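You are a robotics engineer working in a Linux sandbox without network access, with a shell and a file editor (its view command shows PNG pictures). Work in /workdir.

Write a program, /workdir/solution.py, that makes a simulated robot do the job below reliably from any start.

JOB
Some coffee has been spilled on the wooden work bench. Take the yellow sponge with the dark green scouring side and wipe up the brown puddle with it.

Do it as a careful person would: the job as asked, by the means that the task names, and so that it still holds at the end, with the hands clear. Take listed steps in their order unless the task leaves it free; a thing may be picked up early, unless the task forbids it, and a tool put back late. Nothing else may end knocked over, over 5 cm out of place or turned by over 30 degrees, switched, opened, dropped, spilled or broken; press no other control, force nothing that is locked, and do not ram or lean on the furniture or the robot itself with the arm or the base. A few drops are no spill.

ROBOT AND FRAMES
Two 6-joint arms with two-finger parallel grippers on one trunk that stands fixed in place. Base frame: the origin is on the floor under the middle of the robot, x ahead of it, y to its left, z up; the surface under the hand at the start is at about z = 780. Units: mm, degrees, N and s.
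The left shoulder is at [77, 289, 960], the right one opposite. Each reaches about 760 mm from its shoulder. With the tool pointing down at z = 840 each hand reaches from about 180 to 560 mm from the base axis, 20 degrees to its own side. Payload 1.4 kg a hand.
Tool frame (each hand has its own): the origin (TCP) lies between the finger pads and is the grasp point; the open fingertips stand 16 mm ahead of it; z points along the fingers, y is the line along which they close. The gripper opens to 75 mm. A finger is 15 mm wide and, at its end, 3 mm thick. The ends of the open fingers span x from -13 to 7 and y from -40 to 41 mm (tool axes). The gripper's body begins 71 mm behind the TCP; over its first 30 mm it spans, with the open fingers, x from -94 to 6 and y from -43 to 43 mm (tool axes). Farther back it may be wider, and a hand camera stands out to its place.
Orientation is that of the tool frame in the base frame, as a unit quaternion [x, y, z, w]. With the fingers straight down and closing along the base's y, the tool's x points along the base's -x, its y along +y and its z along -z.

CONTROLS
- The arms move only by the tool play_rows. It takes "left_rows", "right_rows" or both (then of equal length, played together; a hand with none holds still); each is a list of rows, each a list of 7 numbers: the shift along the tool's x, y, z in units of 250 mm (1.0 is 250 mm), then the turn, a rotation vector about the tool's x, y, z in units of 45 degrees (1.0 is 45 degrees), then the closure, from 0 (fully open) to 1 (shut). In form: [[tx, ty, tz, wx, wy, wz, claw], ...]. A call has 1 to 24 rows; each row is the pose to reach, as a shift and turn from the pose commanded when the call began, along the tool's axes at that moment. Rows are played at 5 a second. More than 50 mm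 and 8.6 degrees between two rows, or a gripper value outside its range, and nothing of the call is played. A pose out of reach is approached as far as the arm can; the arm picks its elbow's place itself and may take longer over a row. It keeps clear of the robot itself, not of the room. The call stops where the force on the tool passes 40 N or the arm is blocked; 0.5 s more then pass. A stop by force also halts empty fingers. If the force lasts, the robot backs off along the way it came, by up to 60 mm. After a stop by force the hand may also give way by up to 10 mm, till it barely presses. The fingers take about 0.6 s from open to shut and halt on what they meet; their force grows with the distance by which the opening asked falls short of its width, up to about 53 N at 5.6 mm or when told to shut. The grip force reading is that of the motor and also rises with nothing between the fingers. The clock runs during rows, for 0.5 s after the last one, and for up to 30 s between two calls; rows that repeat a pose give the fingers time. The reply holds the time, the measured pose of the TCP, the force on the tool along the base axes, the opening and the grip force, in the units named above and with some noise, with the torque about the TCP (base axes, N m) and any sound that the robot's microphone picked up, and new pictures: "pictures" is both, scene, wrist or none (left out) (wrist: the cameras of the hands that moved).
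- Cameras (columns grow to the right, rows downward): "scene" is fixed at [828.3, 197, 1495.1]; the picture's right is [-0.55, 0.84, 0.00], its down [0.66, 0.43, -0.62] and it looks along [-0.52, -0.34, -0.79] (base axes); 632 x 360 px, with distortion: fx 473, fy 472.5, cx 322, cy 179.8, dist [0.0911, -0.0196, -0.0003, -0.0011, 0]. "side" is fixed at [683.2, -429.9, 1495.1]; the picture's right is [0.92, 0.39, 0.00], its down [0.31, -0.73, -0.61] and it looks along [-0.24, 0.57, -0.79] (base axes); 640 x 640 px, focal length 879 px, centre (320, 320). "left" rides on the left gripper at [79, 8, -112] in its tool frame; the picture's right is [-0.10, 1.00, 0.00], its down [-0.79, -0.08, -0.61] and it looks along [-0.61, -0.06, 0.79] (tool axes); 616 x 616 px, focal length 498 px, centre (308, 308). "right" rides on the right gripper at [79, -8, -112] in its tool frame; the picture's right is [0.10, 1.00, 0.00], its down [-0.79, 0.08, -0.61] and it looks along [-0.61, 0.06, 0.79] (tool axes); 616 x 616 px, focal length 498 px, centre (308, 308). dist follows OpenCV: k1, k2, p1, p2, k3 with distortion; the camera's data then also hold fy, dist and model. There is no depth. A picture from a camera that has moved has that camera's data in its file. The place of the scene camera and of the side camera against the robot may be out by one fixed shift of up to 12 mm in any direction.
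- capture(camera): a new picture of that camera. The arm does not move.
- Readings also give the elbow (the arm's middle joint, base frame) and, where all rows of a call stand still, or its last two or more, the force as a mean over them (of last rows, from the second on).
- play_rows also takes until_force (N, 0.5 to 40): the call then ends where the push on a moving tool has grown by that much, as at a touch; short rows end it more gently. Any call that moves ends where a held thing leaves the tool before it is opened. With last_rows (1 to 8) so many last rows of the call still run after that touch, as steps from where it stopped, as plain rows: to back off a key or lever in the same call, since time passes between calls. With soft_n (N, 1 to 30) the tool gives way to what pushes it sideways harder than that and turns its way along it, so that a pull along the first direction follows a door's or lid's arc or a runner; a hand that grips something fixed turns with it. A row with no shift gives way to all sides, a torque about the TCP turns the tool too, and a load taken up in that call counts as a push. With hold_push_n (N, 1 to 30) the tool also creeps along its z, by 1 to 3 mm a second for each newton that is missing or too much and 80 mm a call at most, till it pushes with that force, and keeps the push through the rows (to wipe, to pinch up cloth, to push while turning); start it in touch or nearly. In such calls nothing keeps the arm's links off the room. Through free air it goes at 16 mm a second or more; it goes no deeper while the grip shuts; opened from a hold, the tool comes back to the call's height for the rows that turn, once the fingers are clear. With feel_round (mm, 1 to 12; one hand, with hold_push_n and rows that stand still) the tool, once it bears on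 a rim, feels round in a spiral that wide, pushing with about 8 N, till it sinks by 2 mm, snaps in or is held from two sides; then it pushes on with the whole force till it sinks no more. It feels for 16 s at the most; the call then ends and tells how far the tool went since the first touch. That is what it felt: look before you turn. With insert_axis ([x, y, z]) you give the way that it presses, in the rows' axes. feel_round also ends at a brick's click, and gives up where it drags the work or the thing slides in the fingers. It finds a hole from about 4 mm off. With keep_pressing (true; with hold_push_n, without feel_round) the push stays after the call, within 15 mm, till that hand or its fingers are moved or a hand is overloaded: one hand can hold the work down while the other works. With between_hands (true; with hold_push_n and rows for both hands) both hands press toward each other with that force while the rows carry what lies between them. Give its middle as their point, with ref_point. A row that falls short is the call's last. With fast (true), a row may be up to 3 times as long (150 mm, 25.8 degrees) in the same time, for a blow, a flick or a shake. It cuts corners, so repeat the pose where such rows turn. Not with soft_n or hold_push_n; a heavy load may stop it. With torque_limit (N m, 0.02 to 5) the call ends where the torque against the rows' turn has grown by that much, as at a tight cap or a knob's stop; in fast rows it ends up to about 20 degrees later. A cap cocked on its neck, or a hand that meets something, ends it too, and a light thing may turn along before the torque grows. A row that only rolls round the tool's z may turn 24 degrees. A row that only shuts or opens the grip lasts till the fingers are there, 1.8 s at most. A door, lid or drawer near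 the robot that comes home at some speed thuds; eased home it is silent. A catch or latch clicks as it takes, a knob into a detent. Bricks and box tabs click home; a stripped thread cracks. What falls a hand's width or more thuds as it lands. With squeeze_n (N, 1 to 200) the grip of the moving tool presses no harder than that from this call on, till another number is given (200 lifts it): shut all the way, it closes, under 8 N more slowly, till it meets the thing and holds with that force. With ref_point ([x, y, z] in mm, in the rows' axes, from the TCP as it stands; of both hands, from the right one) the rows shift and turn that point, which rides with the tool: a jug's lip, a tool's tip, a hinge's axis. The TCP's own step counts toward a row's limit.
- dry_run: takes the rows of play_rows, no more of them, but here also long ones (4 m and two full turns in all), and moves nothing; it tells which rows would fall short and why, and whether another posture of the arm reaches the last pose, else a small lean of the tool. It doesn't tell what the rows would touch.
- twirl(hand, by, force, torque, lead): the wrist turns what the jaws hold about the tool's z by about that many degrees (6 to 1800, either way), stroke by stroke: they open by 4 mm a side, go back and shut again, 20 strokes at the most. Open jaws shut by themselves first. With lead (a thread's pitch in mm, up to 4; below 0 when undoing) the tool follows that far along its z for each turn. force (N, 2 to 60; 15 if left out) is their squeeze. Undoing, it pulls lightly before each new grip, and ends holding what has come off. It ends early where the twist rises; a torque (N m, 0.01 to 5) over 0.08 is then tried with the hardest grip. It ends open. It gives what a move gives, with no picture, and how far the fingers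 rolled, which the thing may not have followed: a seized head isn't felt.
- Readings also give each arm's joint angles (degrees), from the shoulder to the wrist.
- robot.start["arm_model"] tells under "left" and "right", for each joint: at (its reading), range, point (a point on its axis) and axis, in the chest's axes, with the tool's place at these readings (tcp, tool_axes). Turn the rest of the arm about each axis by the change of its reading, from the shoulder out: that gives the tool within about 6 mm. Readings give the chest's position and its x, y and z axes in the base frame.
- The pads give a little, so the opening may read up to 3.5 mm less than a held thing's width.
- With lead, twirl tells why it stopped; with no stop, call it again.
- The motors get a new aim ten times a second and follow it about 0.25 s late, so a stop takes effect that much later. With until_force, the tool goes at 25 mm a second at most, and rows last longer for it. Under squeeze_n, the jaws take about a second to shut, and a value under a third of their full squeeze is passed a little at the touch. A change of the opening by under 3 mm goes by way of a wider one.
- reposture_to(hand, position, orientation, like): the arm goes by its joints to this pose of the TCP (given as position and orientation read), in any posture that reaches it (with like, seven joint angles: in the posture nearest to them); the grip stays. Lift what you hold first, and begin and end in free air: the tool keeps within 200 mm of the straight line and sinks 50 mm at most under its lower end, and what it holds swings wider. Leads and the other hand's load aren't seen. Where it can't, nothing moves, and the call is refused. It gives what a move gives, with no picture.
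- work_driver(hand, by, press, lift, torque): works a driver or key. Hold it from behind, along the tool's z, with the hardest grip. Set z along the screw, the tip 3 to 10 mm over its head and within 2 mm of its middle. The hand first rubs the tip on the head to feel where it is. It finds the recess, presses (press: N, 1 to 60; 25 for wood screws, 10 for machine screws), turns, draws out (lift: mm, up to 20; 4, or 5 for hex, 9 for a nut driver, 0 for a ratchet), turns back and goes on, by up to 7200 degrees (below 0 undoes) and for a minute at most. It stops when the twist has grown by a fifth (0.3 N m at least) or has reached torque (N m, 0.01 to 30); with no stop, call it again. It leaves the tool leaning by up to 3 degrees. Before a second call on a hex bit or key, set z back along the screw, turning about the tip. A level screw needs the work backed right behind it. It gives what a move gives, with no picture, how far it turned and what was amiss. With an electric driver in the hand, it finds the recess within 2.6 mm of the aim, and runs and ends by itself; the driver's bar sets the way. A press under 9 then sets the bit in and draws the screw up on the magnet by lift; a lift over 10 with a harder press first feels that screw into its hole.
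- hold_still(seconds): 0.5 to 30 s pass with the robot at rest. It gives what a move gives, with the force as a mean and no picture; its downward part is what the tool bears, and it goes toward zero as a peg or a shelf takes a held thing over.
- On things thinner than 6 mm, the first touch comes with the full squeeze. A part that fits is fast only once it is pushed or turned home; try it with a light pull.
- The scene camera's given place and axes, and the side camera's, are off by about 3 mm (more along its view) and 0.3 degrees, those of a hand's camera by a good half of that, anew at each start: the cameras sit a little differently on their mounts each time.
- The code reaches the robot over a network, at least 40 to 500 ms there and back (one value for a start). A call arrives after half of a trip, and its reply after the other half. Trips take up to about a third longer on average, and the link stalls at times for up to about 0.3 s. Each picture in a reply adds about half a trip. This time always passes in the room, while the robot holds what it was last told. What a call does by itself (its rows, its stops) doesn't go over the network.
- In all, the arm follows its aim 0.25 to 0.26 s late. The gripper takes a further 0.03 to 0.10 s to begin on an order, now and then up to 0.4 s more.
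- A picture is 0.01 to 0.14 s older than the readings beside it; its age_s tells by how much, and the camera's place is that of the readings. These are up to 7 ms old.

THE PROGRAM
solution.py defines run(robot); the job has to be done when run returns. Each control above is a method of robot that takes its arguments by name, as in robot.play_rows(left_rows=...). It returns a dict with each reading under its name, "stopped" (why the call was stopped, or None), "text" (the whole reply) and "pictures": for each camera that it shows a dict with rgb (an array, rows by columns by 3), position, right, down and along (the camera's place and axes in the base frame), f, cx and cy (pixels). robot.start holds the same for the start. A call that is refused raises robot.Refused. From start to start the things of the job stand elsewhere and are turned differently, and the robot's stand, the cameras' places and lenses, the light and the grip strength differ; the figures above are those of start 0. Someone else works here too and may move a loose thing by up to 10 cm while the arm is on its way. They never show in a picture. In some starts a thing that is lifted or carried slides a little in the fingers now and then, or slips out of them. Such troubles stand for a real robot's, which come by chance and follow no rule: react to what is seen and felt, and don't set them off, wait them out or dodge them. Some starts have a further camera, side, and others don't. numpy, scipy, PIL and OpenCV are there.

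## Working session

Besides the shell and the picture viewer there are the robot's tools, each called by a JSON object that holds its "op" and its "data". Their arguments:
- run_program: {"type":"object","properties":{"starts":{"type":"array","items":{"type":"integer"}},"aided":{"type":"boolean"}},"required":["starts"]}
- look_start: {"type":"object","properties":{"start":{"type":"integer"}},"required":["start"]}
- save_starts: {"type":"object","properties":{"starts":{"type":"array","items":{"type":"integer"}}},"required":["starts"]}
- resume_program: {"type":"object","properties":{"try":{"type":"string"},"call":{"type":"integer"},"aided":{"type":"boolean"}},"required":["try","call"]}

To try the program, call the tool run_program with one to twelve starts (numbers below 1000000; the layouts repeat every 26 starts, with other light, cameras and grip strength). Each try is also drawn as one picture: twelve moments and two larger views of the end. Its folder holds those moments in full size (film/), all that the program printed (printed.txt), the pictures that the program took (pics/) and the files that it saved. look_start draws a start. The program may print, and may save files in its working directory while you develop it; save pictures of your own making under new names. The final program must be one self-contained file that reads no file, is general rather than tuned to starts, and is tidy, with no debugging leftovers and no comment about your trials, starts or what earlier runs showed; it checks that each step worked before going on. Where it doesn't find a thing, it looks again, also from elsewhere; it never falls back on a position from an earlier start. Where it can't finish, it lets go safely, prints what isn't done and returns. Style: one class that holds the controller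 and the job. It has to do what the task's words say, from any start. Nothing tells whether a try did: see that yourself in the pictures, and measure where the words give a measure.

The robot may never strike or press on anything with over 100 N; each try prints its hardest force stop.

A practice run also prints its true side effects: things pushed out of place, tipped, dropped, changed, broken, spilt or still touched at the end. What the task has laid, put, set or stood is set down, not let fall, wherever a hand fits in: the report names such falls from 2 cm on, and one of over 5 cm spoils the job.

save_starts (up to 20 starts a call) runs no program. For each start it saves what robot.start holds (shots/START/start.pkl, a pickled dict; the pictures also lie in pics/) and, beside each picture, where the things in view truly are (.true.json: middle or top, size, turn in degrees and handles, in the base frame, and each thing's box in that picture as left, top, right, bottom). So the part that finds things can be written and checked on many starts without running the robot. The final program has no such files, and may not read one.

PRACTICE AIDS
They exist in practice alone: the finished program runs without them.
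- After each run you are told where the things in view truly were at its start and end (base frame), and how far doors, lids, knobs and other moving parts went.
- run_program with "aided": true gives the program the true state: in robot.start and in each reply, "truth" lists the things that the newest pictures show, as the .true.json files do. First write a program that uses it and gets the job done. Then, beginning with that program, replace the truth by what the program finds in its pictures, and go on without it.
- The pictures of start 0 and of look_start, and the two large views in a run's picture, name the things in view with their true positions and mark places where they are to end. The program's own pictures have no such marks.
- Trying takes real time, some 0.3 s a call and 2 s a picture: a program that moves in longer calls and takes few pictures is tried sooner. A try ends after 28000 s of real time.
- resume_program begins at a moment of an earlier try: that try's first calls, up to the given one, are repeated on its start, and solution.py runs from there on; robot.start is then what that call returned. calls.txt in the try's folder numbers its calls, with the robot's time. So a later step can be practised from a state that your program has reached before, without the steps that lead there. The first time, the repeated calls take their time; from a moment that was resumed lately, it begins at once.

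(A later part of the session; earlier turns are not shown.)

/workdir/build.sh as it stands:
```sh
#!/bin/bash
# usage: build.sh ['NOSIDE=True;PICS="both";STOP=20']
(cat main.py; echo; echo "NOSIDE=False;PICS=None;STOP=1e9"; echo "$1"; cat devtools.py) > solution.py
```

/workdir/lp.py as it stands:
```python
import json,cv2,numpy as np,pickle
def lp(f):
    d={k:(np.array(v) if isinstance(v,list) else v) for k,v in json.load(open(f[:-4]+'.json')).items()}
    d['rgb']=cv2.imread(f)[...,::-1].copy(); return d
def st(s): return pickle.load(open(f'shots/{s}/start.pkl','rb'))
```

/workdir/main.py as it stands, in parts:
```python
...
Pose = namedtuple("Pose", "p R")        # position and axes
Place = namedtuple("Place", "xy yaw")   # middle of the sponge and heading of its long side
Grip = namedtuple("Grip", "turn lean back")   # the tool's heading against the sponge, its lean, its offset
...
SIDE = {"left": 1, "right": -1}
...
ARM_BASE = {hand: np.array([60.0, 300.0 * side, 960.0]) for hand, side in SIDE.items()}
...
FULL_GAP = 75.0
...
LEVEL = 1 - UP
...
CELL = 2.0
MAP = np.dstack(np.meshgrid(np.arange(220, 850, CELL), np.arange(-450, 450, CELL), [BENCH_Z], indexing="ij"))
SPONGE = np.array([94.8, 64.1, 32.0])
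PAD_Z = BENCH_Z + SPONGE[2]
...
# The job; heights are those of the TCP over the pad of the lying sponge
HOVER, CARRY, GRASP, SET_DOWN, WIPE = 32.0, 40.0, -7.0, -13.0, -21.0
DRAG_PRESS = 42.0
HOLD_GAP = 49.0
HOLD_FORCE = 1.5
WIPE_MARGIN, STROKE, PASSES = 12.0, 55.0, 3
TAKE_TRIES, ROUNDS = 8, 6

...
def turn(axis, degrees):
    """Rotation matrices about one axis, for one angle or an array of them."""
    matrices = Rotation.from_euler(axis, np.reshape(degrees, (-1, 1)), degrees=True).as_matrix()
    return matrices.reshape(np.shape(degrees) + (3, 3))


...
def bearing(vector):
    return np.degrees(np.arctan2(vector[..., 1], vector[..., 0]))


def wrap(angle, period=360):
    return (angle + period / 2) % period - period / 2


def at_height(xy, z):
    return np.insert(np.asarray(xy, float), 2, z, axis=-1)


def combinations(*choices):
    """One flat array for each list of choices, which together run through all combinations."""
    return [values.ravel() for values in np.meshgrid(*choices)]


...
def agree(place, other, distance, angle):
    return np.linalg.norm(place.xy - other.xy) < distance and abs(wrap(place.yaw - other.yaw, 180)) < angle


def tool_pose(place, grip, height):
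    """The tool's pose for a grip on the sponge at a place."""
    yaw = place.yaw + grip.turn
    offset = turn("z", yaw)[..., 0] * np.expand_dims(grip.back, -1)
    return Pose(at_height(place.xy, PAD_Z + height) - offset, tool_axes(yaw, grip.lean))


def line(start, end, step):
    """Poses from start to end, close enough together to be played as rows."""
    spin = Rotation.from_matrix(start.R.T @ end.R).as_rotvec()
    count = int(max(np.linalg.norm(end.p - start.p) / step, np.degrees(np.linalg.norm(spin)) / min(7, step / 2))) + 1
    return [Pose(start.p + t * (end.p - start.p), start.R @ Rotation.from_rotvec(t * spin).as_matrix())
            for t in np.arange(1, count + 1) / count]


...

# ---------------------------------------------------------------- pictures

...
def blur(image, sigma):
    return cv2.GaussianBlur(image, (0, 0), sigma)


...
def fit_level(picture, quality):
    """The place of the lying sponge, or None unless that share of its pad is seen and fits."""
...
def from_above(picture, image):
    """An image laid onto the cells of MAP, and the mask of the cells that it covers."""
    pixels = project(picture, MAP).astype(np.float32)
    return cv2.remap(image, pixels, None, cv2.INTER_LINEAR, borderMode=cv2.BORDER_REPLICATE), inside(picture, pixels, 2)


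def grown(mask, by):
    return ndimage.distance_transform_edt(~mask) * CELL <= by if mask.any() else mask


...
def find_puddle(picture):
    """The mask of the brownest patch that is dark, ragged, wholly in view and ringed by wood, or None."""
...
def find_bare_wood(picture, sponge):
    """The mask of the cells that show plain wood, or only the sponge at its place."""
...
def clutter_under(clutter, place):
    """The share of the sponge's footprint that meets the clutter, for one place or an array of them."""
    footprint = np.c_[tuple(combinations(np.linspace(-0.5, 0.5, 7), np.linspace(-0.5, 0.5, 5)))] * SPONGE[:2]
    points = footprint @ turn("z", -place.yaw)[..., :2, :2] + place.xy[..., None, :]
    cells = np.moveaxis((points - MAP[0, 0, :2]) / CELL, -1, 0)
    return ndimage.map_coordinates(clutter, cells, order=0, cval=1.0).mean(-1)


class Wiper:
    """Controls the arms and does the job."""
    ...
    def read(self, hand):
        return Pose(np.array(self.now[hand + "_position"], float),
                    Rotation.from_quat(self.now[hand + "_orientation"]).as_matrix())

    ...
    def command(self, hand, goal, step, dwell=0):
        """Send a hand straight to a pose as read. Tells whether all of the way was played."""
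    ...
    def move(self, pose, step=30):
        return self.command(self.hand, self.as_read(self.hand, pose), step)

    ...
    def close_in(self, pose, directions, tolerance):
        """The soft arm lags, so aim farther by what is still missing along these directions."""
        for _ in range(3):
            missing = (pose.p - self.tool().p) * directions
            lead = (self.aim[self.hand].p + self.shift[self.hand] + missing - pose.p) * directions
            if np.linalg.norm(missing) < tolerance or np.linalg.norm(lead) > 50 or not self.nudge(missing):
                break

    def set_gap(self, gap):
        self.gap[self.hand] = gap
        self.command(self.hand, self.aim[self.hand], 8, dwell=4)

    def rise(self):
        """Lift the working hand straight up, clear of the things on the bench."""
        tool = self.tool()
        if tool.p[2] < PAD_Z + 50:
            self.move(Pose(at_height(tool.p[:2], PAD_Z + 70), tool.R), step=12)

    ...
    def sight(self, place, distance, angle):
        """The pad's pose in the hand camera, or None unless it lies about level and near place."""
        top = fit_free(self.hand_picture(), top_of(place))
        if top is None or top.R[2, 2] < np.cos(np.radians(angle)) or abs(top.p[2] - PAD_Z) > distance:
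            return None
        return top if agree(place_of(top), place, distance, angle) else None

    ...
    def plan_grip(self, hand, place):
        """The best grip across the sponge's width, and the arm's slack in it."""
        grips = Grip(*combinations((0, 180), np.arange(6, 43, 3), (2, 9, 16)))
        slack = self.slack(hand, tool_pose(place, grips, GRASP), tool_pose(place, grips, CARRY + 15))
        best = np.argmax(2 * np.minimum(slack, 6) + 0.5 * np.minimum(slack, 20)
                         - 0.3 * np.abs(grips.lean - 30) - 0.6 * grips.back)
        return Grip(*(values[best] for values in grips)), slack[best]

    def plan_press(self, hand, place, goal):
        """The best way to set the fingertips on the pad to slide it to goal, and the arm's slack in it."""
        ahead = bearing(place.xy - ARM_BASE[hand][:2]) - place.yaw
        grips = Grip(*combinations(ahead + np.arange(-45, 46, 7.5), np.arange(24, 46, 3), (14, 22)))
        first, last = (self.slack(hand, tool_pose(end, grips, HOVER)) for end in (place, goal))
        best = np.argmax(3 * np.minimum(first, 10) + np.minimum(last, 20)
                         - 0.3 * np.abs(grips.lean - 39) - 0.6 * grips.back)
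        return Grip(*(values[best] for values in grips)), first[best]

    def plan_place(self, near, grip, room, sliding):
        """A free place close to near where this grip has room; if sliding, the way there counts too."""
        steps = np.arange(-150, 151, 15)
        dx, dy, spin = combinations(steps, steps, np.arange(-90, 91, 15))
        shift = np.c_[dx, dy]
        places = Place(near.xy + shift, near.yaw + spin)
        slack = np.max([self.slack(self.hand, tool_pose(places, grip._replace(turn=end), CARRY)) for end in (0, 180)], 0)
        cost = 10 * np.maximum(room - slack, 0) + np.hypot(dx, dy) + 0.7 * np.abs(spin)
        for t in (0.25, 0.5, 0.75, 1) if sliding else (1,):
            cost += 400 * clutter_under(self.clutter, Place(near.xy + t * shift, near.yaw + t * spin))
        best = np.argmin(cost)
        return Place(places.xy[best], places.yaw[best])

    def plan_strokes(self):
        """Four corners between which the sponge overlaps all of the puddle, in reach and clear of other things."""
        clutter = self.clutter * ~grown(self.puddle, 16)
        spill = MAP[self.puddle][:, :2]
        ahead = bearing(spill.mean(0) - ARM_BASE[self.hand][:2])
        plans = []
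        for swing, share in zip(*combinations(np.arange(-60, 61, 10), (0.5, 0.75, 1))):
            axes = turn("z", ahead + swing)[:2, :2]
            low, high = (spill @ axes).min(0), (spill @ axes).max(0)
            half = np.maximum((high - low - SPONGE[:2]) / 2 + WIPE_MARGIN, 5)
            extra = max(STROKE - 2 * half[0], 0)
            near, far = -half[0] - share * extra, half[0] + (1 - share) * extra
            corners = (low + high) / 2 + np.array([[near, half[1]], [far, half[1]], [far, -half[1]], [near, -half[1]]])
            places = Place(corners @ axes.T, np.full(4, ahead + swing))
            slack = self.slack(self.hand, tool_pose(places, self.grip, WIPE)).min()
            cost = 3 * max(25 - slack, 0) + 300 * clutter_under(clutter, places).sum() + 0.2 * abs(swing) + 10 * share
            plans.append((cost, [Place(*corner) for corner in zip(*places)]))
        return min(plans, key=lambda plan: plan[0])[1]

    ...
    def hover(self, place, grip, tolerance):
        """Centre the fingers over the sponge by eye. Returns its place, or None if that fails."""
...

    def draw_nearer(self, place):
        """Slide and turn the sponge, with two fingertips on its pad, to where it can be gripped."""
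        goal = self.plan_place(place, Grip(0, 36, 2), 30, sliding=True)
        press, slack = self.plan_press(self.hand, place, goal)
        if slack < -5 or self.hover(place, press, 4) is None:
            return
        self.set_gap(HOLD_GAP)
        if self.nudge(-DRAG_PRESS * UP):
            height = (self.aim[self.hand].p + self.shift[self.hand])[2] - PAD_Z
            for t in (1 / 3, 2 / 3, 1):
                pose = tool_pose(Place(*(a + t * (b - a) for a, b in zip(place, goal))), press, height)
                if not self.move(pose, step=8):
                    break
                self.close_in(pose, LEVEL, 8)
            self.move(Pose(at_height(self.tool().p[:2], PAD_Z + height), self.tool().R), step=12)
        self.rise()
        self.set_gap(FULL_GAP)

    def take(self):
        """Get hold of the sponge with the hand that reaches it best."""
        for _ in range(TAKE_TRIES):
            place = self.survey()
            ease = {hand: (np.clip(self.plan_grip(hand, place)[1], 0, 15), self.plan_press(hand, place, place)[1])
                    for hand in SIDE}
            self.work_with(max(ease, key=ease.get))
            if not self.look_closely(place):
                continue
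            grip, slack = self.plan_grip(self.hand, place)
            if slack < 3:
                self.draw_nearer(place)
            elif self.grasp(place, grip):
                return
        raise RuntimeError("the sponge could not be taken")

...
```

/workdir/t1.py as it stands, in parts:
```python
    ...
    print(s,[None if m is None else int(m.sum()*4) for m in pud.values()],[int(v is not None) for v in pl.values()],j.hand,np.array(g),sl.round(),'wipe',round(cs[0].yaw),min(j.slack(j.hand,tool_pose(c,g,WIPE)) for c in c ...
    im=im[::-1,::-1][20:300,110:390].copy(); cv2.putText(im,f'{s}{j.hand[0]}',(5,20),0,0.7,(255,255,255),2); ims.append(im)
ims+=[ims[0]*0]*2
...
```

```bash
cd /workdir && python - <<'E'
s=open('main.py').read()
def rep(a,b):
    global s
    assert a in s,a
    s=s.replace(a,b)
def block(a,b,new):
    global s
    i=s.index(a); j=s.index(b,i); s=s[:i]+new+s[j:]
rep('''def line(start''','''def slide_path(place, goal):
    """Places on the way to goal. Pulled sideways the sponge tips, so it is turned first or last, as suits."""
    shift = goal.xy - place.xy
    first, last = (np.abs(wrap(end.yaw - bearing(shift), 180)) for end in (place, goal))
    yaw = np.where(last < first, goal.yaw, place.yaw)
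    return ([Place(place.xy + 0 * shift, (place.yaw + yaw) / 2)]
            + [Place(place.xy + t * shift, yaw) for t in np.linspace(0, 1, 5)] + [goal])


def line(start''')
block('    def plan_press','    def plan_strokes','''    def plan_press(self, hand, path):
        """The best way to set the fingertips on the pad to slide it along path, and the arm's slack at its start."""
        ahead = bearing(path[0].xy - ARM_BASE[hand][:2]) - path[0].yaw
        grips = Grip(*combinations(ahead + np.arange(-45, 46, 5), np.arange(24, 46, 3), (4, 10, 16, 22)))
        slack = np.array([self.slack(hand, tool_pose(place, grips, PRESS)) for place in path])
        best = np.argmax(3 * np.minimum(slack[0], 5) + np.minimum(slack.min(0), 15)
                         - 0.3 * np.abs(grips.lean - 39) - 0.4 * grips.back)
        return Grip(*(values[best] for values in grips)), slack[0, best]

    def plan_place(self, near, grip, room, sliding):
        """A free place close to near where this grip has room; if sliding, the way there counts too."""
        steps = np.arange(-150, 151, 15)
        dx, dy, spin = combinations(steps, steps, np.arange(-90, 91, 15))
        places, distance = Place(near.xy + np.c_[dx, dy], near.yaw + spin), np.hypot(dx, dy)
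        slack = np.max([self.slack(self.hand, tool_pose(places, grip._replace(turn=end), CARRY)) for end in (0, 180)], 0)
        path = slide_path(near, places) if sliding else [places]
        cost = 10 * np.maximum(room - slack, 0) + distance + 0.7 * np.abs(spin)
        cost += 1600 * np.mean([clutter_under(self.clutter, place) for place in path], axis=0)
        if sliding:
            sideways = np.abs(wrap(path[1].yaw - bearing(places.xy - near.xy), 180))
            cost += 0.15 * distance * np.maximum(sideways - 25, 0)
        best = np.argmin(cost)
        return Place(places.xy[best], places.yaw[best])

''')
block('    def draw_nearer','    def take','''    def draw_nearer(self, place):
        """Slide and turn the sponge, with two fingertips on its pad, toward where it can be gripped."""
        goal = self.plan_place(place, Grip(0, 36, 2), 25, sliding=True)
        press, slack = self.plan_press(self.hand, [place] + slide_path(place, goal))
        place = self.hover(place, press, 4) if slack > -5 else None
        if place is None:
            return
        self.set_gap(HOLD_GAP)
        self.move(tool_pose(place, press, PRESS), step=8)
        for step in slide_path(place, goal):
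            if agree(step, place, 1, 1):
                continue
            place, pose = step, tool_pose(step, press, PRESS)
            if self.slack(self.hand, pose) < -5 or not self.move(pose, step=8):
                break
            self.close_in(pose, LEVEL, 8)
            if self.sight(place, 22, 14) is None:
                break
        tool = self.tool()
        self.move(Pose(at_height(tool.p[:2], PAD_Z + PRESS), tool.R), step=12)
        self.rise()
        self.set_gap(FULL_GAP)

''')
rep("self.plan_press(hand, place, place)[1]","self.plan_press(hand, [place])[1]")
rep('''HOVER, CARRY, GRASP, SET_DOWN, WIPE = 32.0, 40.0, -7.0, -13.0, -21.0
DRAG_PRESS = 42.0
''','''HOVER, CARRY, GRASP = 32.0, 40.0, -7.0
PRESS, SET_DOWN, WIPE = -9.0, -13.0, -21.0   # aimed below the touch, so that the soft arm bears down lightly
''')
rep('''        self.gap[self.hand] = gap
        self.command(self.hand, self.aim[self.hand], 8, dwell=4)
''','''        self.gap[self.hand] = gap
        for _ in range(3):
            self.command(self.hand, self.aim[self.hand], 8, dwell=2)
            if abs(self.now[self.hand + "_finger_gap"] - gap) < 3:
                break
''')
open('main.py','w').write(s)
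E
cat > t3.py <<'E'
from main import *
from lp import *
import glob,time,types,sys
np.set_printoptions(precision=0,suppress=True,linewidth=250)
ims=[]
def draw(im,pl,col):
    c=(np.array([[1,1],[1,-1],[-1,-1],[-1,1]])*SPONGE[:2]/2)@turn('z',pl.yaw)[:2,:2].T+pl.xy
    cv2.polylines(im,[((c-MAP[0,0,:2])/CELL)[:,::-1].round().astype(np.int32)],True,col,1)
for s in (2,4,8,14,15,19,23,24,28,30,34):
    d=st(s); j=Wiper(types.SimpleNamespace(start=d)); p=d['pictures']['scene']
    j.puddle=find_puddle(p); place=fit_level(p,.5)
    bare=find_bare_wood(p,place); j.clutter=blur((~bare|grown(j.puddle,10)).astype(np.float32),3)
    im=from_above(p,p['rgb'])[0][...,::-1].copy(); im[...,0]=np.maximum(im[...,0],j.clutter*160); draw(im,place,(0,255,0))
    for k in range(5):
        ease = {hand: (np.clip(j.plan_grip(hand, place)[1], 0, 15), j.plan_press(hand, [place])[1]) for hand in SIDE}
        j.hand=max(ease,key=ease.get); g,sl=j.plan_grip(j.hand,place)
        if sl>=3: break
        goal=j.plan_place(place,Grip(0,36,2),25,True); path=slide_path(place,goal); pr,s0=j.plan_press(j.hand,[place]+path)
        S=[j.slack(j.hand,tool_pose(q,pr,PRESS)) for q in path]
        print(s,k,j.hand,place.xy,np.round(place.yaw),goal.xy-place.xy,np.round(goal.yaw-place.yaw),np.array(pr),s0.round(),np.array(S))
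        for q,v in zip(path,S):
            if v<-5: break
            place=q; draw(im,q,(0,255,255))
    im=im[::-1,::-1][20:220,150:350].copy(); im=cv2.resize(im,None,fx=1.6,fy=1.6); cv2.putText(im,f'{s}{j.hand[0]}',(5,20),0,0.7,(255,255,255),2); ims.append(im)
ims+=[ims[0]*0]
cv2.imwrite(sys.argv[1],np.vstack([np.hstack(ims[i:i+6]) for i in range(0,12,6)]))
E
python t3.py pics/pl_b.png
```

```text
2 0 right [658. -45.] -21.0 [-75.  15.] 30.0 [30. 45.  4.] 16.0 [16. 16. 31. 46. 60. 74. 80.]
4 0 right [692. -59.] 10.0 [-90.   0.] 0.0 [11. 45. 22.] 13.0 [13. 13. 33. 54. 75. 88. 88.]
8 0 left [577.  56.] 83.0 [0. 0.] 45.0 [-153.   39.    4.] 38.0 [66. 76. 76. 76. 76. 76. 76.]
14 0 right [631.  29.] 39.0 [-60. -15.] 0.0 [-19.  45.  10.] 16.0 [16. 16. 30. 45. 59. 74. 74.]
15 0 right [ 704. -141.] -25.0 [-120.  105.] 30.0 [39. 45. 10.] 13.0 [13. 13. 35. 54. 71. 85. 82.]
19 0 right [687. -92.] -67.0 [-105.   45.] 60.0 [55. 45. 22.] 5.0 [28.  5. 29. 51. 74. 84. 84.]
23 0 right [593.  -8.] 84.0 [-15. -15.] -30.0 [-60.  39.   4.] 39.0 [32. 17. 22. 27. 32. 37. 37.]
24 0 right [670. -81.] -69.0 [-60.   0.] 75.0 [54. 45. 22.] 9.0 [41. -0. 15. 29. 44. 59. 59.]
28 0 right [656. -46.] -22.0 [-60.  15.] 45.0 [30. 45.  4.] 18.0 [18. 18. 30. 41. 53. 63. 56.]
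30 0 right [695. -59.] 10.0 [-90.   0.] 0.0 [11. 45. 22.] 10.0 [10. 10. 31. 52. 72. 88. 88.]
34 0 left [559.  57.] 83.0 [ 0. 15.] 30.0 [-154.   39.    4.] 54.0 [54. 54. 55. 56. 57. 58. 78.]
```

View /workdir/pics/pl_b.png

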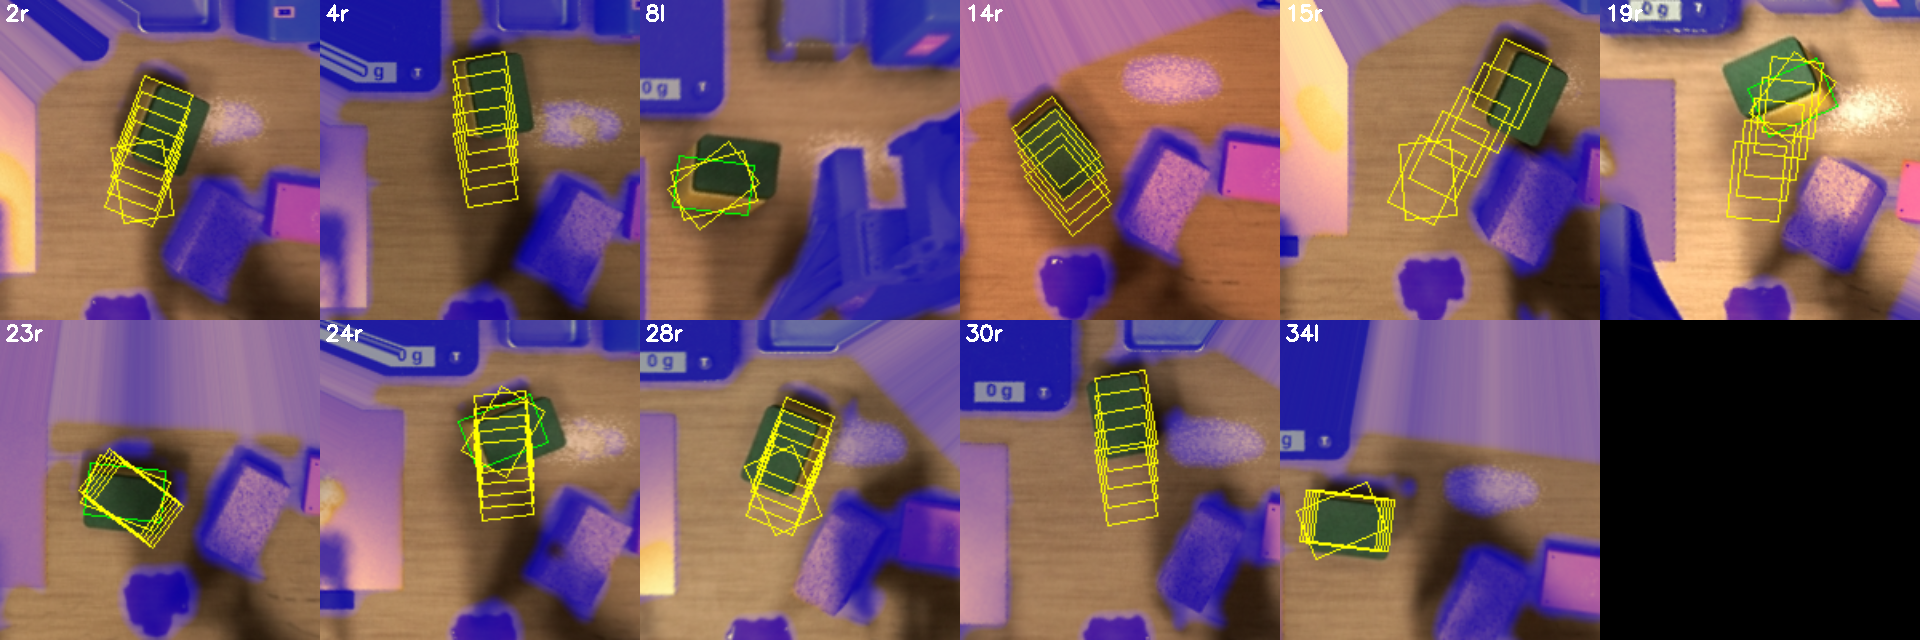

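```bash
cd /workdir && cat > ed.py <<'E'
s=open('main.py').read()
def rep(a,b):
    global s
    assert a in s,a
    s=s.replace(a,b)
def block(a,b,new):
    global s
    i=s.index(a); j=s.index(b,i); s=s[:i]+new+s[j:]
def save(): open('main.py','w').write(s)
E
python - <<'E'
from ed import *
block('def slide_path','def line(','''def between(place, goal, share):
    return Place(place.xy + share * (goal.xy - place.xy), place.yaw + share * (goal.yaw - place.yaw))


def stopover(place, goal):
    """The place between turning and sliding to goal, and how far sideways the slide runs.

    Pulled sideways the sponge tips, so it is turned first or last, whichever slides it more lengthwise.
    """
    before, after = (np.abs(wrap(end.yaw - bearing(goal.xy - place.xy), 180)) for end in (place, goal))
    turn_first = after < before
    return (Place(np.where(turn_first[..., None], place.xy, goal.xy), np.where(turn_first, goal.yaw, place.yaw)),
            np.minimum(before, after))


''')
block('    def plan_press','    def plan_strokes','''    def plan_press(self, hand, place, goal):
        """The best way to set the fingertips on the pad to bring it to goal, and the arm's slack at the outset."""
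        ahead = bearing(place.xy - ARM_BASE[hand][:2]) - place.yaw
        grips = Grip(*combinations(ahead + np.arange(-45, 46, 5), np.arange(24, 46, 3), np.arange(2, 23, 4)))
        first, last = (self.slack(hand, tool_pose(end, grips, PRESS)) for end in (place, goal))
        best = np.argmax(3 * np.minimum(first, 5) + np.minimum(last, 10) + 0.3 * np.minimum(first, 20)
                         - 0.3 * np.abs(grips.lean - 39) - 0.8 * grips.back)
        return Grip(*(values[best] for values in grips)), first[best]

    def plan_place(self, near, grip, room, sliding):
        """A free place close to near where this grip has room; if sliding, the way there counts too."""
        steps = np.arange(-150, 151, 15)
        dx, dy, spin = combinations(steps, steps, np.arange(-90, 91, 15))
        places, distance = Place(near.xy + np.c_[dx, dy], near.yaw + spin), np.hypot(dx, dy)
        slack = np.max([self.slack(self.hand, tool_pose(places, grip._replace(turn=end), CARRY)) for end in (0, 180)], 0)
        cost = 10 * np.maximum(room - slack, 0) + distance + 0.7 * np.abs(spin) + 600 * clutter_under(self.clutter, places)
        if sliding:
            via, sideways = stopover(near, places)
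            way = [between(*leg, share) for leg in ((near, via), (via, places)) for share in (1 / 3, 2 / 3, 1)]
            cost += 1000 * np.max([clutter_under(self.clutter, place) for place in way], axis=0)
            cost += 0.15 * distance * np.maximum(sideways - 25, 0)
        best = np.argmin(cost)
        return Place(places.xy[best], places.yaw[best])

''')
block('    def draw_nearer','    def take','''    def draw_nearer(self, place):
        """With two fingertips on its pad, either turn or slide the sponge toward where it can be gripped."""
        goal = self.plan_place(place, Grip(0, 36, 2), 25, sliding=True)
        via, _ = stopover(place, goal)
        if not agree(via, place, 20, 10):
            goal = via
        press, slack = self.plan_press(self.hand, place, goal)
        place = self.hover(place, press, 3) if slack > -5 else None
        if place is None:
            return
        self.set_gap(PRESS_GAP)
        steps = 1 + int(max(np.linalg.norm(goal.xy - place.xy), abs(goal.yaw - place.yaw)) / 25)
        for share in np.linspace(0, 1, steps + 1):
            step = between(place, goal, share)
            pose = tool_pose(step, press, PRESS)
            if not self.move(pose, step=8):
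                break
            self.close_in(pose, LEVEL, 10)
            if self.sight(step, 22, 14) is None:
                break
        tool = self.tool()
        self.move(Pose(at_height(tool.p[:2], PAD_Z + PRESS), tool.R), step=12)
        self.rise()
        self.set_gap(FULL_GAP)

''')
rep("self.plan_press(hand, [place])[1]","self.plan_press(hand, place, place)[1]")
rep("HOLD_GAP = 49.0","HOLD_GAP, PRESS_GAP = 49.0, 44.0")
rep("TAKE_TRIES, ROUNDS = 8, 6","TAKE_TRIES, ROUNDS = 12, 6")
save()
E
./build.sh 'NOSIDE=True'
```

```text
(no output)
```

{"op": "run_program", "data": {"starts": [2,4,8,15,23,24], "aided": true}}

```text
start 2: the program ran to its end; ended at 207 s after 146 calls; force stops 0; side effects: sponge was laid on the spill, not wiped over it; picture: runs/010_start2/film.png
truly, at the start (base frame, mm): sponge middle [661.0, -44.0, 796.0]; sanding block middle [525.0, -105.0, 795.0], turned -28.0 degrees; printed cover middle [550.0, -230.0, 787.0], turned -98.0 degrees; build plate middle [574.0, 217.0, 783.0], turned -90.0 degrees; printed bracket middle [525.0, -355.0, 793.0], turned -75.0 degrees; resin gimbal plate middle [470.0, 437.0, 790.0], turned -70.0 degrees; printed bracket middle [610.0, -400.0, 793.0], turned -35.0 degrees; support offcut middle [510.0, -495.0, 784.0], turned 20.0 degrees
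truly, at the end (base frame, mm): sponge middle [707.0, -25.0, 796.0]; sanding block middle [525.0, -105.0, 795.0], turned -28.0 degrees; printed cover middle [550.0, -230.0, 787.0], turned -98.0 degrees; build plate middle [574.0, 217.0, 783.0], turned -90.0 degrees; printed bracket middle [525.0, -355.0, 793.0], turned -75.0 degrees; resin gimbal plate middle [470.0, 437.0, 790.0], turned -70.0 degrees; printed bracket middle [610.0, -400.0, 793.0], turned -35.0 degrees; support offcut middle [510.0, -495.0, 784.0], turned 20.0 degrees
truly, parts that move: charger start button slides from 0 (shut) to 2 (open) mm: -0 at the start, -0 to -0 on the way, -0 at the end; charger mode dial turns from 0 (shut) to 180 (open) degrees: 0 at the start, 0 to 0 on the way, 0 at the end; bench scale tare button slides from 0 (shut) to 2 (open) mm: -0 at the start, -0 to -0 on the way, -0 at the end
The coffee is not all wiped up: the sponge could not be taken.
work_withr look_closely=True draw_nearer work_withr look_closely=True draw_nearer work_withr look_closely=True draw_nearer work_withr look_closely=True draw_nearer work_withr look_closely=True draw_nearer work_withr look_closely=True draw_nearer work_withr look_closely=True draw_nearer work_withr look_closely=True draw_nearer work_withr look_closely=True draw_nearer work_withr look_closely=True draw_nearer work_withr look_closely=True draw_nearer work_withr look_closely=True draw_nearer | calls 146 t 207.2

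start 4: the program ran to its end; ended at 208 s after 141 calls; force stops 0; side effects: none; picture: runs/010_start4/film.png
truly, at the start (base frame, mm): sponge middle [698.0, -59.0, 796.0]; sanding block middle [525.0, -155.0, 795.0], turned -28.0 degrees; build plate middle [535.0, 200.0, 783.0], turned -90.0 degrees; printed cover middle [550.0, -280.0, 787.0], turned -98.0 degrees; resin gimbal plate middle [431.0, 420.0, 790.0], turned -70.0 degrees; printed bracket middle [525.0, -405.0, 793.0], turned -75.0 degrees; box of nitrile gloves middle [561.0, 430.0, 813.0], turned -90.0 degrees; bench scale tare button middle [725.0, 35.0, 799.0], slid to -0.0 (shut 0.0, open 2.0)
truly, at the end (base frame, mm): sponge middle [608.0, -77.0, 796.0]; sanding block middle [525.0, -155.0, 795.0], turned -28.0 degrees; build plate middle [535.0, 200.0, 783.0], turned -90.0 degrees; printed cover middle [550.0, -280.0, 787.0], turned -98.0 degrees; resin gimbal plate middle [431.0, 420.0, 790.0], turned -70.0 degrees; printed bracket middle [525.0, -405.0, 793.0], turned -75.0 degrees; box of nitrile gloves middle [561.0, 430.0, 813.0], turned -90.0 degrees; bench scale tare button middle [725.0, 35.0, 799.0], slid to -0.0 (shut 0.0, open 2.0)
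truly, parts that move: bench scale tare button slides from 0 (shut) to 2 (open) mm: -0 at the start, -0 to -0 on the way, -0 at the end; charger start button slides from 0 (shut) to 2 (open) mm: -0 at the start, -0 to -0 on the way, -0 at the end; charger mode dial turns from 0 (shut) to 180 (open) degrees: 0 at the start, 0 to 0 on the way, 0 at the end
The coffee is wiped up and the sponge lies on the bench again.
work_withr look_closely=True draw_nearer work_withr look_closely=True draw_nearer work_withr look_closely=True grasp=True wipe=True carry_home=True coffee_left=False coffee_left=False bench_is_clean=True | calls 141 t 207.6

start 8: the program ran to its end; ended at 328 s after 264 calls; force stops 0; side effects: none; picture: runs/010_start8/film.png
truly, at the start (base frame, mm): sponge middle [573.0, 52.0, 796.0]; build plate middle [485.0, 250.0, 783.0], turned -90.0 degrees; sanding block middle [475.0, -105.0, 795.0], turned -28.0 degrees; printed cover middle [500.0, -230.0, 787.0], turned -98.0 degrees; resin gimbal plate middle [381.0, 470.0, 790.0], turned -70.0 degrees; bench scale tare button middle [675.0, 85.0, 799.0], slid to -0.0 (shut 0.0, open 2.0); printed bracket middle [475.0, -355.0, 793.0], turned -75.0 degrees; box of nitrile gloves middle [511.0, 480.0, 813.0], turned -90.0 degrees
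truly, at the end (base frame, mm): sponge middle [581.0, 38.0, 796.0]; build plate middle [485.0, 250.0, 783.0], turned -90.0 degrees; sanding block middle [475.0, -105.0, 795.0], turned -28.0 degrees; printed cover middle [500.0, -230.0, 787.0], turned -98.0 degrees; resin gimbal plate middle [381.0, 470.0, 790.0], turned -70.0 degrees; bench scale tare button middle [675.0, 85.0, 799.0], slid to -0.0 (shut 0.0, open 2.0); printed bracket middle [475.0, -355.0, 793.0], turned -75.0 degrees; box of nitrile gloves middle [511.0, 480.0, 813.0], turned -90.0 degrees; glue stick middle [701.0, 315.0, 828.0], turned -90.0 degrees
truly, parts that move: bench scale tare button slides from 0 (shut) to 2 (open) mm: -0 at the start, -0 to -0 on the way, -0 at the end; charger start button slides from 0 (shut) to 2 (open) mm: -0 at the start, -0 to -0 on the way, -0 at the end; charger mode dial turns from 0 (shut) to 180 (open) degrees: 0 at the start, 0 to 0 on the way, 0 at the end
The coffee is wiped up and the sponge lies on the bench again.
work_withl look_closely=True draw_nearer work_withl look_closely=True draw_nearer work_withl look_closely=True draw_nearer work_withl look_closely=True draw_nearer work_withl look_closely=True draw_nearer work_withl look_closely=True draw_nearer work_withl look_closely=True draw_nearer work_withl look_closely=True draw_nearer work_withl look_closely=True grasp=False work_withl look_closely=True grasp=True wipe=True carry_home=True coffee_left=False coffee_left=False bench_is_clean=True | calls 264 t 328.2

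start 15: the program ran to its end; ended at 190 s after 116 calls; force stops 0; side effects: sponge was laid on the spill, not wiped over it; picture: runs/010_start15/film.png
truly, at the start (base frame, mm): sponge middle [711.0, -147.0, 796.0]; sanding block middle [575.0, -155.0, 795.0], turned -28.0 degrees; printed cover middle [600.0, -280.0, 787.0], turned -98.0 degrees; build plate middle [624.0, 168.0, 783.0], turned -90.0 degrees; printed bracket middle [575.0, -405.0, 793.0], turned -75.0 degrees; resin gimbal plate middle [520.0, 388.0, 790.0], turned -70.0 degrees; support offcut middle [560.0, -545.0, 784.0], turned 20.0 degrees; printed bracket middle [660.0, -450.0, 793.0], turned -35.0 degrees
truly, at the end (base frame, mm): sponge middle [745.0, -139.0, 796.0]; sanding block middle [575.0, -155.0, 795.0], turned -28.0 degrees; printed cover middle [600.0, -280.0, 787.0], turned -98.0 degrees; build plate middle [624.0, 168.0, 783.0], turned -90.0 degrees; printed bracket middle [575.0, -405.0, 793.0], turned -75.0 degrees; resin gimbal plate middle [520.0, 388.0, 790.0], turned -70.0 degrees; support offcut middle [560.0, -545.0, 784.0], turned 20.0 degrees; printed bracket middle [660.0, -450.0, 793.0], turned -35.0 degrees
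truly, parts that move: charger start button slides from 0 (shut) to 2 (open) mm: -0 at the start, -0 to -0 on the way, -0 at the end; charger mode dial turns from 0 (shut) to 180 (open) degrees: 0 at the start, 0 to 0 on the way, 0 at the end; bench scale tare button slides from 0 (shut) to 2 (open) mm: -0 at the start, -0 to -0 on the way, -0 at the end
The coffee is not all wiped up: the sponge could not be taken.
work_withr look_closely=True draw_nearer work_withr look_closely=True draw_nearer work_withr look_closely=True draw_nearer work_withr look_closely=True draw_nearer work_withr look_closely=True draw_nearer work_withr look_closely=True draw_nearer work_withr look_closely=True draw_nearer work_withr look_closely=True draw_nearer work_withr look_closely=True draw_nearer work_withr look_closely=True draw_nearer work_withr look_closely=True draw_nearer work_withr look_closely=True draw_nearer | calls 116 t 189.6

start 23: the program ran to its end; ended at 148 s after 111 calls; force stops 0; side effects: none; picture: runs/010_start23/film.png
truly, at the start (base frame, mm): sponge middle [593.0, -9.0, 796.0]; sanding block middle [575.0, -155.0, 795.0], turned -28.0 degrees; build plate middle [578.0, 200.0, 783.0], turned -90.0 degrees; printed cover middle [600.0, -280.0, 787.0], turned -98.0 degrees; resin gimbal plate middle [474.0, 420.0, 790.0], turned -70.0 degrees; printed bracket middle [575.0, -405.0, 793.0], turned -75.0 degrees
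truly, at the end (base frame, mm): sponge middle [598.0, -16.0, 796.0]; build plate middle [578.0, 200.0, 783.0], turned -90.0 degrees; sanding block middle [575.0, -155.0, 795.0], turned -28.0 degrees; printed cover middle [600.0, -280.0, 787.0], turned -98.0 degrees; resin gimbal plate middle [474.0, 420.0, 790.0], turned -70.0 degrees
truly, parts that move: bench scale tare button slides from 0 (shut) to 2 (open) mm: -0 at the start, -0 to -0 on the way, -0 at the end; charger start button slides from 0 (shut) to 2 (open) mm: -0 at the start, -0 to -0 on the way, -0 at the end; charger mode dial turns from 0 (shut) to 180 (open) degrees: 0 at the start, 0 to 0 on the way, 0 at the end
The coffee is wiped up and the sponge lies on the bench again.
work_withl look_closely=True draw_nearer work_withl look_closely=True grasp=True wipe=True carry_home=True coffee_left coffee_left=False bench_is_clean=True | calls 111 t 147.8

start 24: the program ran to its end; ended at 229 s after 157 calls; force stops 0; side effects: sponge was laid on the spill, not wiped over it; picture: runs/010_start24/film.png
truly, at the start (base frame, mm): sponge middle [671.0, -71.0, 796.0]; sanding block middle [525.0, -155.0, 795.0], turned -28.0 degrees; build plate middle [574.0, 166.0, 783.0], turned -90.0 degrees; printed cover middle [550.0, -280.0, 787.0], turned -98.0 degrees; resin gimbal plate middle [470.0, 386.0, 790.0], turned -70.0 degrees; printed bracket middle [525.0, -405.0, 793.0], turned -75.0 degrees; box of nitrile gloves middle [600.0, 396.0, 813.0], turned -90.0 degrees
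truly, at the end (base frame, mm): sponge middle [708.0, -55.0, 796.0]; sanding block middle [525.0, -155.0, 795.0], turned -28.0 degrees; build plate middle [574.0, 166.0, 783.0], turned -90.0 degrees; printed cover middle [550.0, -280.0, 787.0], turned -98.0 degrees; resin gimbal plate middle [470.0, 386.0, 790.0], turned -70.0 degrees; printed bracket middle [525.0, -405.0, 793.0], turned -75.0 degrees; box of nitrile gloves middle [600.0, 396.0, 813.0], turned -90.0 degrees
truly, parts that move: charger start button slides from 0 (shut) to 2 (open) mm: -0 at the start, -0 to -0 on the way, -0 at the end; bench scale tare button slides from 0 (shut) to 2 (open) mm: -0 at the start, -0 to -0 on the way, -0 at the end; charger mode dial turns from 0 (shut) to 180 (open) degrees: 0 at the start, 0 to 0 on the way, 0 at the end
The coffee is not all wiped up: the sponge could not be taken.
work_withr look_closely=True draw_nearer work_withr look_closely=True draw_nearer work_withr look_closely=True draw_nearer work_withr look_closely=True draw_nearer work_withr look_closely=True draw_nearer work_withr look_closely=True draw_nearer work_withr look_closely=True draw_nearer work_withr look_closely=True draw_nearer work_withr look_closely=True draw_nearer work_withr look_closely=True draw_nearer work_withr look_closely=True draw_nearer work_withr look_closely=True draw_nearer | calls 157 t 228.7
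```

```bash
cd /workdir && for s in 2 24 8; do echo == $s; grep -v "capture\|calibrate\|plan_grip\|plan_press (left\|  l 8\|work_with\|fit_level" runs/010_start$s/dbg.txt | sed -n 5,34p | cut -c1-140; done
```

```text
== 2
[3]     r 9 t 5.1 [553.3 -86.4 915.2] F [-11.1, -4.5, -2.1] gap 74.8 0.2 
[4] fit_free  -> Pose([661.5 -39.6 821.4] yaw -20.5 tilt 1.8) tcp in sponge [-82.7 -79.8  97.4]
[5] look_closely (Place([657.6 -44.5] -21.4)) -> True 
[5] plan_place (Place([657.6 -44.5] -21.4), (0, 36, 2), 25) -> Place([597.6 -29.5] 23.6) 
[5] plan_press (right, Place([657.6 -44.5] -21.4), Place([597.6 -29.5] -21.4)) -> ((34.5, 45, 2), 20.6) 
[6]     r 4 t 7.5 [638.2 -49.8 872.5] F [7.5, 2.7, 1.3] gap 74.8 0.1 
[7] fit_free  -> Pose([654.5 -41.8 814.7] yaw -21.5 tilt 0.4) tcp in sponge [-11.9 -13.8  57.8]
[8]     r 4 t 9.4 [653.5 -42.9 842.5] F [-9.3, -5.3, -0.3] gap 74.8 0.1 
[9] fit_free  -> Pose([654.4 -41.9 811.5] yaw -21.5 tilt 0.2) tcp in sponge [-0.4 -1.1 31. ]
[9] hover (Place([657.6 -44.5] -21.4), (34.5, 45, 2), 3) -> Place([654.4 -41.9] -21.5) 
[10]     r 3 t 11.3 [653.4 -43.1 842.7] F [-3.3, -3.4, 0.7] gap 44.3 0.1 
[11]     r 5 t 13.0 [658.4 -40.4 824.6] F [-2.6, -1.6, 3.0] gap 44.3 0.1 
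[12] fit_free  -> None 
[13]     r 1 t 14.3 [663.4 -38.8 824. ] F [-4.2, -2.5, 3.1] gap 44.3 0.2 
[14]     r 7 t 16.4 [662.8 -41.1 870.1] F [0.6, -0.3, -2.6] gap 44.3 0.0 
[15]     r 3 t 17.9 [662.8 -40.7 870.3] F [4.6, 1.4, -2.1] gap 74.9 0.1 
[15] draw_nearer (Place([657.6 -44.5] -21.4)) -> None 
[16]     r 10 t 20.6 [ 306.  -138.6  958.8] F [7.4, 2.8, 2.3] gap 74.9 0.0 
[17]     l 7 t 22.8 [ 309.2  125.7 1007.2] F [-5.3, 4.8, -3.9] gap 75.0 0.1 
[18] survey () -> Place([665.  -41.7] -22.0) 
[18] plan_press (right, Place([665.  -41.7] -22.0), Place([665.  -41.7] -22.0)) -> ((45.1, 45, 2), 14.4) 
[19]     l 7 t 25.3 [275.8 400.2 998.4] F [-1.2, -1.2, -0.6] gap 75.0 0.0 
[20]     r 10 t 28.0 [562.6 -84.8 911.9] F [-10.7, -3.9, -2.3] gap 74.9 0.1 
[21] fit_free  -> Pose([664.9 -41.4 809.9] yaw -21.9 tilt 0.3) tcp in sponge [-79.1 -78.  102. ]
[22] look_closely (Place([665.  -41.7] -22.0)) -> True 
[22] plan_place (Place([665.  -41.7] -22.0), (0, 36, 2), 25) -> Place([590.  -26.7] 8.0) 
[22] plan_press (right, Place([665.  -41.7] -22.0), Place([590.  -26.7] -22.0)) -> ((45.1, 45, 2), 14.7) 
[23]     r 4 t 30.3 [644.6 -50.4 868.2] F [-12.9, -5.0, -0.4] gap 74.9 0.1 
[24] fit_free  -> Pose([663.6 -42.8 814.4] yaw -22.1 tilt 0.3) tcp in sponge [-14.5 -14.2  53.9]
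[25]     r 4 t 32.2 [662.7 -43.3 845.7] F [-10.2, -4.0, 0.7] gap 74.9 0.0 
== 24
[4] fit_free  -> Pose([673.1 -73.4 807.9] yaw -69.7 tilt 0.8) tcp in sponge [   3.1 -119.4  106.1]
[5] look_closely (Place([669.6 -80.6] -68.9)) -> True 
[5] plan_place (Place([669.6 -80.6] -68.9), (0, 36, 2), 25) -> Place([594.6 -95.6] -8.9) 
[5] plan_press (right, Place([669.6 -80.6] -68.9), Place([669.6 -80.6] -8.9)) -> ((58.6, 45, 18), 5.6) 
[6]     r 5 t 8.2 [631.8 -75.7 868.8] F [-12.5, -7.6, -1.4] gap 75.1 0.1 
[7] fit_free  -> Pose([668.3 -78.2 813.8] yaw -68.1 tilt 0.6) tcp in sponge [-16.2 -32.4  55.2]
[8]     r 4 t 10.1 [650.9 -71.3 844.9] F [-9.8, -5.5, 0.0] gap 75.1 0.1 
[9] fit_free  -> Pose([669.4 -80.7 812.4] yaw -68.5 tilt 0.2) tcp in sponge [-15.3 -13.9  32.5]
[10]     r 1 t 11.5 [650.6 -79.2 835.9] F [-8.7, -4.1, 0.2] gap 75.1 0.0 
[11] fit_free  -> Pose([669.5 -80.8 812. ] yaw -68.3 tilt 0.1) tcp in sponge [ -8.6 -16.9  24. ]
[12]     r 2 t 13.1 [652.  -78.3 845.8] F [-12.7, -5.5, -0.4] gap 75.1 0.1 
[13] fit_free  -> Pose([669.6 -80.6 812.3] yaw -68.5 tilt 0.1) tcp in sponge [ -8.6 -15.6  33.5]
[13] hover (Place([669.6 -80.6] -68.9), (58.6, 45, 18), 3) -> Place([669.6 -80.6] -68.5) 
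[14]     r 3 t 15.0 [652.5 -77.9 847.4] F [-5.8, -3.5, -0.6] gap 44.0 0.1 
[15]     r 6 t 16.9 [656.9 -73.8 824.8] F [-5.8, -3.8, 4.3] gap 44.0 0.1 
[16] fit_free  -> Pose([669.3 -78.3 811. ] yaw -68.9 tilt 1.1) tcp in sponge [ -8.8 -10.2  13.5]
[17]     r 5 t 19.1 [662.9 -79.  821.3] F [3.3, 2.2, 3.0] gap 44.0 0.1 
[18]     r 2 t 20.2 [656.7 -81.  823.2] F [12.5, 4.5, 0.2] gap 44.0 0.1 
[19] fit_free  -> Pose([673.1 -79.2 810. ] yaw -52.2 tilt 2.0) tcp in sponge [ -8.7 -13.6  13.6]
[20]     r 5 t 22.4 [661.9 -84.  823.8] F [-8.1, -1.9, 2.0] gap 44.0 0.2 
[21] fit_free  -> Pose([675.9 -77.  809.2] yaw -31.4 tilt 1.1) tcp in sponge [ -8.6 -13.3  14.4]
[22]     r 5 t 24.5 [665.4 -87.4 824.3] F [-10.2, -2.1, 1.5] gap 44.0 0.0 
[23]     r 2 t 25.7 [663.8 -89.7 823.1] F [14.4, 5.3, 0.7] gap 44.0 0.0 
[24] fit_free  -> Pose([675.2 -78.  810.1] yaw -13.4 tilt 2.4) tcp in sponge [ -8.5 -13.4  13.4]
[25]     r 2 t 27.2 [668.8 -85.8 822.9] F [-5.1, -2.2, 3.0] gap 44.0 0.4 
[26]     r 7 t 29.4 [666.3 -85.5 868.2] F [11.8, 2.8, -1.3] gap 44.0 0.0 
[27]     r 3 t 31.4 [665.4 -85.8 867.8] F [-3.4, -1.8, -0.2] gap 74.9 0.0 
[27] draw_nearer (Place([669.6 -80.6] -68.9)) -> None 
[28]     r 11 t 34.3 [ 299.3 -150.7  969. ] F [6.1, 2.6, 1.7] gap 74.9 0.1 
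[30] survey () -> Place([676.6 -75.3] -6.3) 
== 8
[3]     l 7 t 4.7 [490.4  93.8 931.3] F [-9.9, 4.8, -3.3] gap 75.1 0.1 
[4] fit_free  -> Pose([578.5  38.  828.2] yaw 81.1 tilt 4.0) tcp in sponge [ 39.9  88.4 110. ]
[5] look_closely (Place([576.6  56.4] 83.0)) -> True 
[5] plan_place (Place([576.6  56.4] 83.0), (0, 36, 2), 25) -> Place([576.6  56.4] 113.0) 
[7] fit_free  -> Pose([578.5  58.2 816.4] yaw 83.1 tilt 1.2) tcp in sponge [16.7 12.2 51.3]
[8]     l 4 t 8.8 [578.   63.3 843.1] F [-8.0, 3.2, -0.7] gap 75.1 0.0 
[9] fit_free  -> Pose([577.4  55.3 812.6] yaw 82.9 tilt 0.1) tcp in sponge [ 8.   0.4 30.4]
[10]     l 1 t 9.8 [578.7  56.  844.3] F [-11.1, 3.4, -0.7] gap 75.1 0.0 
[11] fit_free  -> Pose([576.6  56.  812.6] yaw 82.9 tilt 0.4) tcp in sponge [ 0.4 -1.9 31.7]
[11] hover (Place([576.6  56.4] 83.0), (-153.2, 39, 2), 3) -> Place([576.6  56. ] 82.9) 
[12]     l 3 t 11.4 [578.6  55.2 844.7] F [-2.1, 2.1, 0.4] gap 44.0 0.1 
[13]     l 5 t 13.0 [580.6  55.4 820.8] F [-8.0, 2.8, 3.5] gap 44.0 0.3 
[14] fit_free  -> None 
[15]     l 1 t 13.9 [582.6  53.5 820.2] F [-2.0, 1.3, 3.9] gap 44.0 0.3 
[16]     l 7 t 15.9 [580.6  53.8 869.1] F [-0.3, 0.8, -3.1] gap 44.0 0.1 
[17]     l 3 t 17.3 [581.3  53.  872.6] F [6.4, -2.6, 0.1] gap 75.0 0.1 
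[17] draw_nearer (Place([576.6  56.4] 83.0)) -> None 
[18]     l 13 t 20.5 [313.5 139.6 952.9] F [3.7, -0.9, 1.6] gap 75.0 0.2 
[19]     r 9 t 22.9 [267.4 -68.4 998.5] F [-0.3, -0.5, -0.5] gap 75.2 0.0 
[20] survey () -> Place([577.2  55.5] 82.8) 
[20] plan_press (right, Place([577.2  55.5] 82.8), Place([577.2  55.5] 82.8)) -> ((-48.3, 39, 2), 18.0) 
[21]     r 9 t 25.6 [ 277.9 -400.5  999.2] F [-4.9, 2.7, -3.6] gap 75.2 0.1 
[22]     l 7 t 27.6 [492.4  94.6 930.6] F [-9.2, 4.4, -3.0] gap 75.0 0.0 
[23] fit_free  -> Pose([576.9  56.5 806.8] yaw 82.8 tilt 0.8) tcp in sponge [ 28.1  90.2 122.5]
[24] look_closely (Place([577.2  55.5] 82.8)) -> True 
[24] plan_place (Place([577.2  55.5] 82.8), (0, 36, 2), 25) -> Place([577.2  55.5] 112.8) 
[25]     l 7 t 30.1 [568.   76.2 868. ] F [-13.0, 2.7, -0.3] gap 75.0 0.0 
[26] fit_free  -> Pose([579.3  56.5 815.1] yaw 82.6 tilt 1.1) tcp in sponge [17.6 12.8 53.3]
[27]     l 4 t 31.6 [581.4  61.4 843.6] F [-7.2, 1.4, 0.3] gap 75.0 0.1 
[28] fit_free  -> Pose([577.5  54.2 812.7] yaw 82.6 tilt 0.2) tcp in sponge [ 7.7 -3.  30.8]
```

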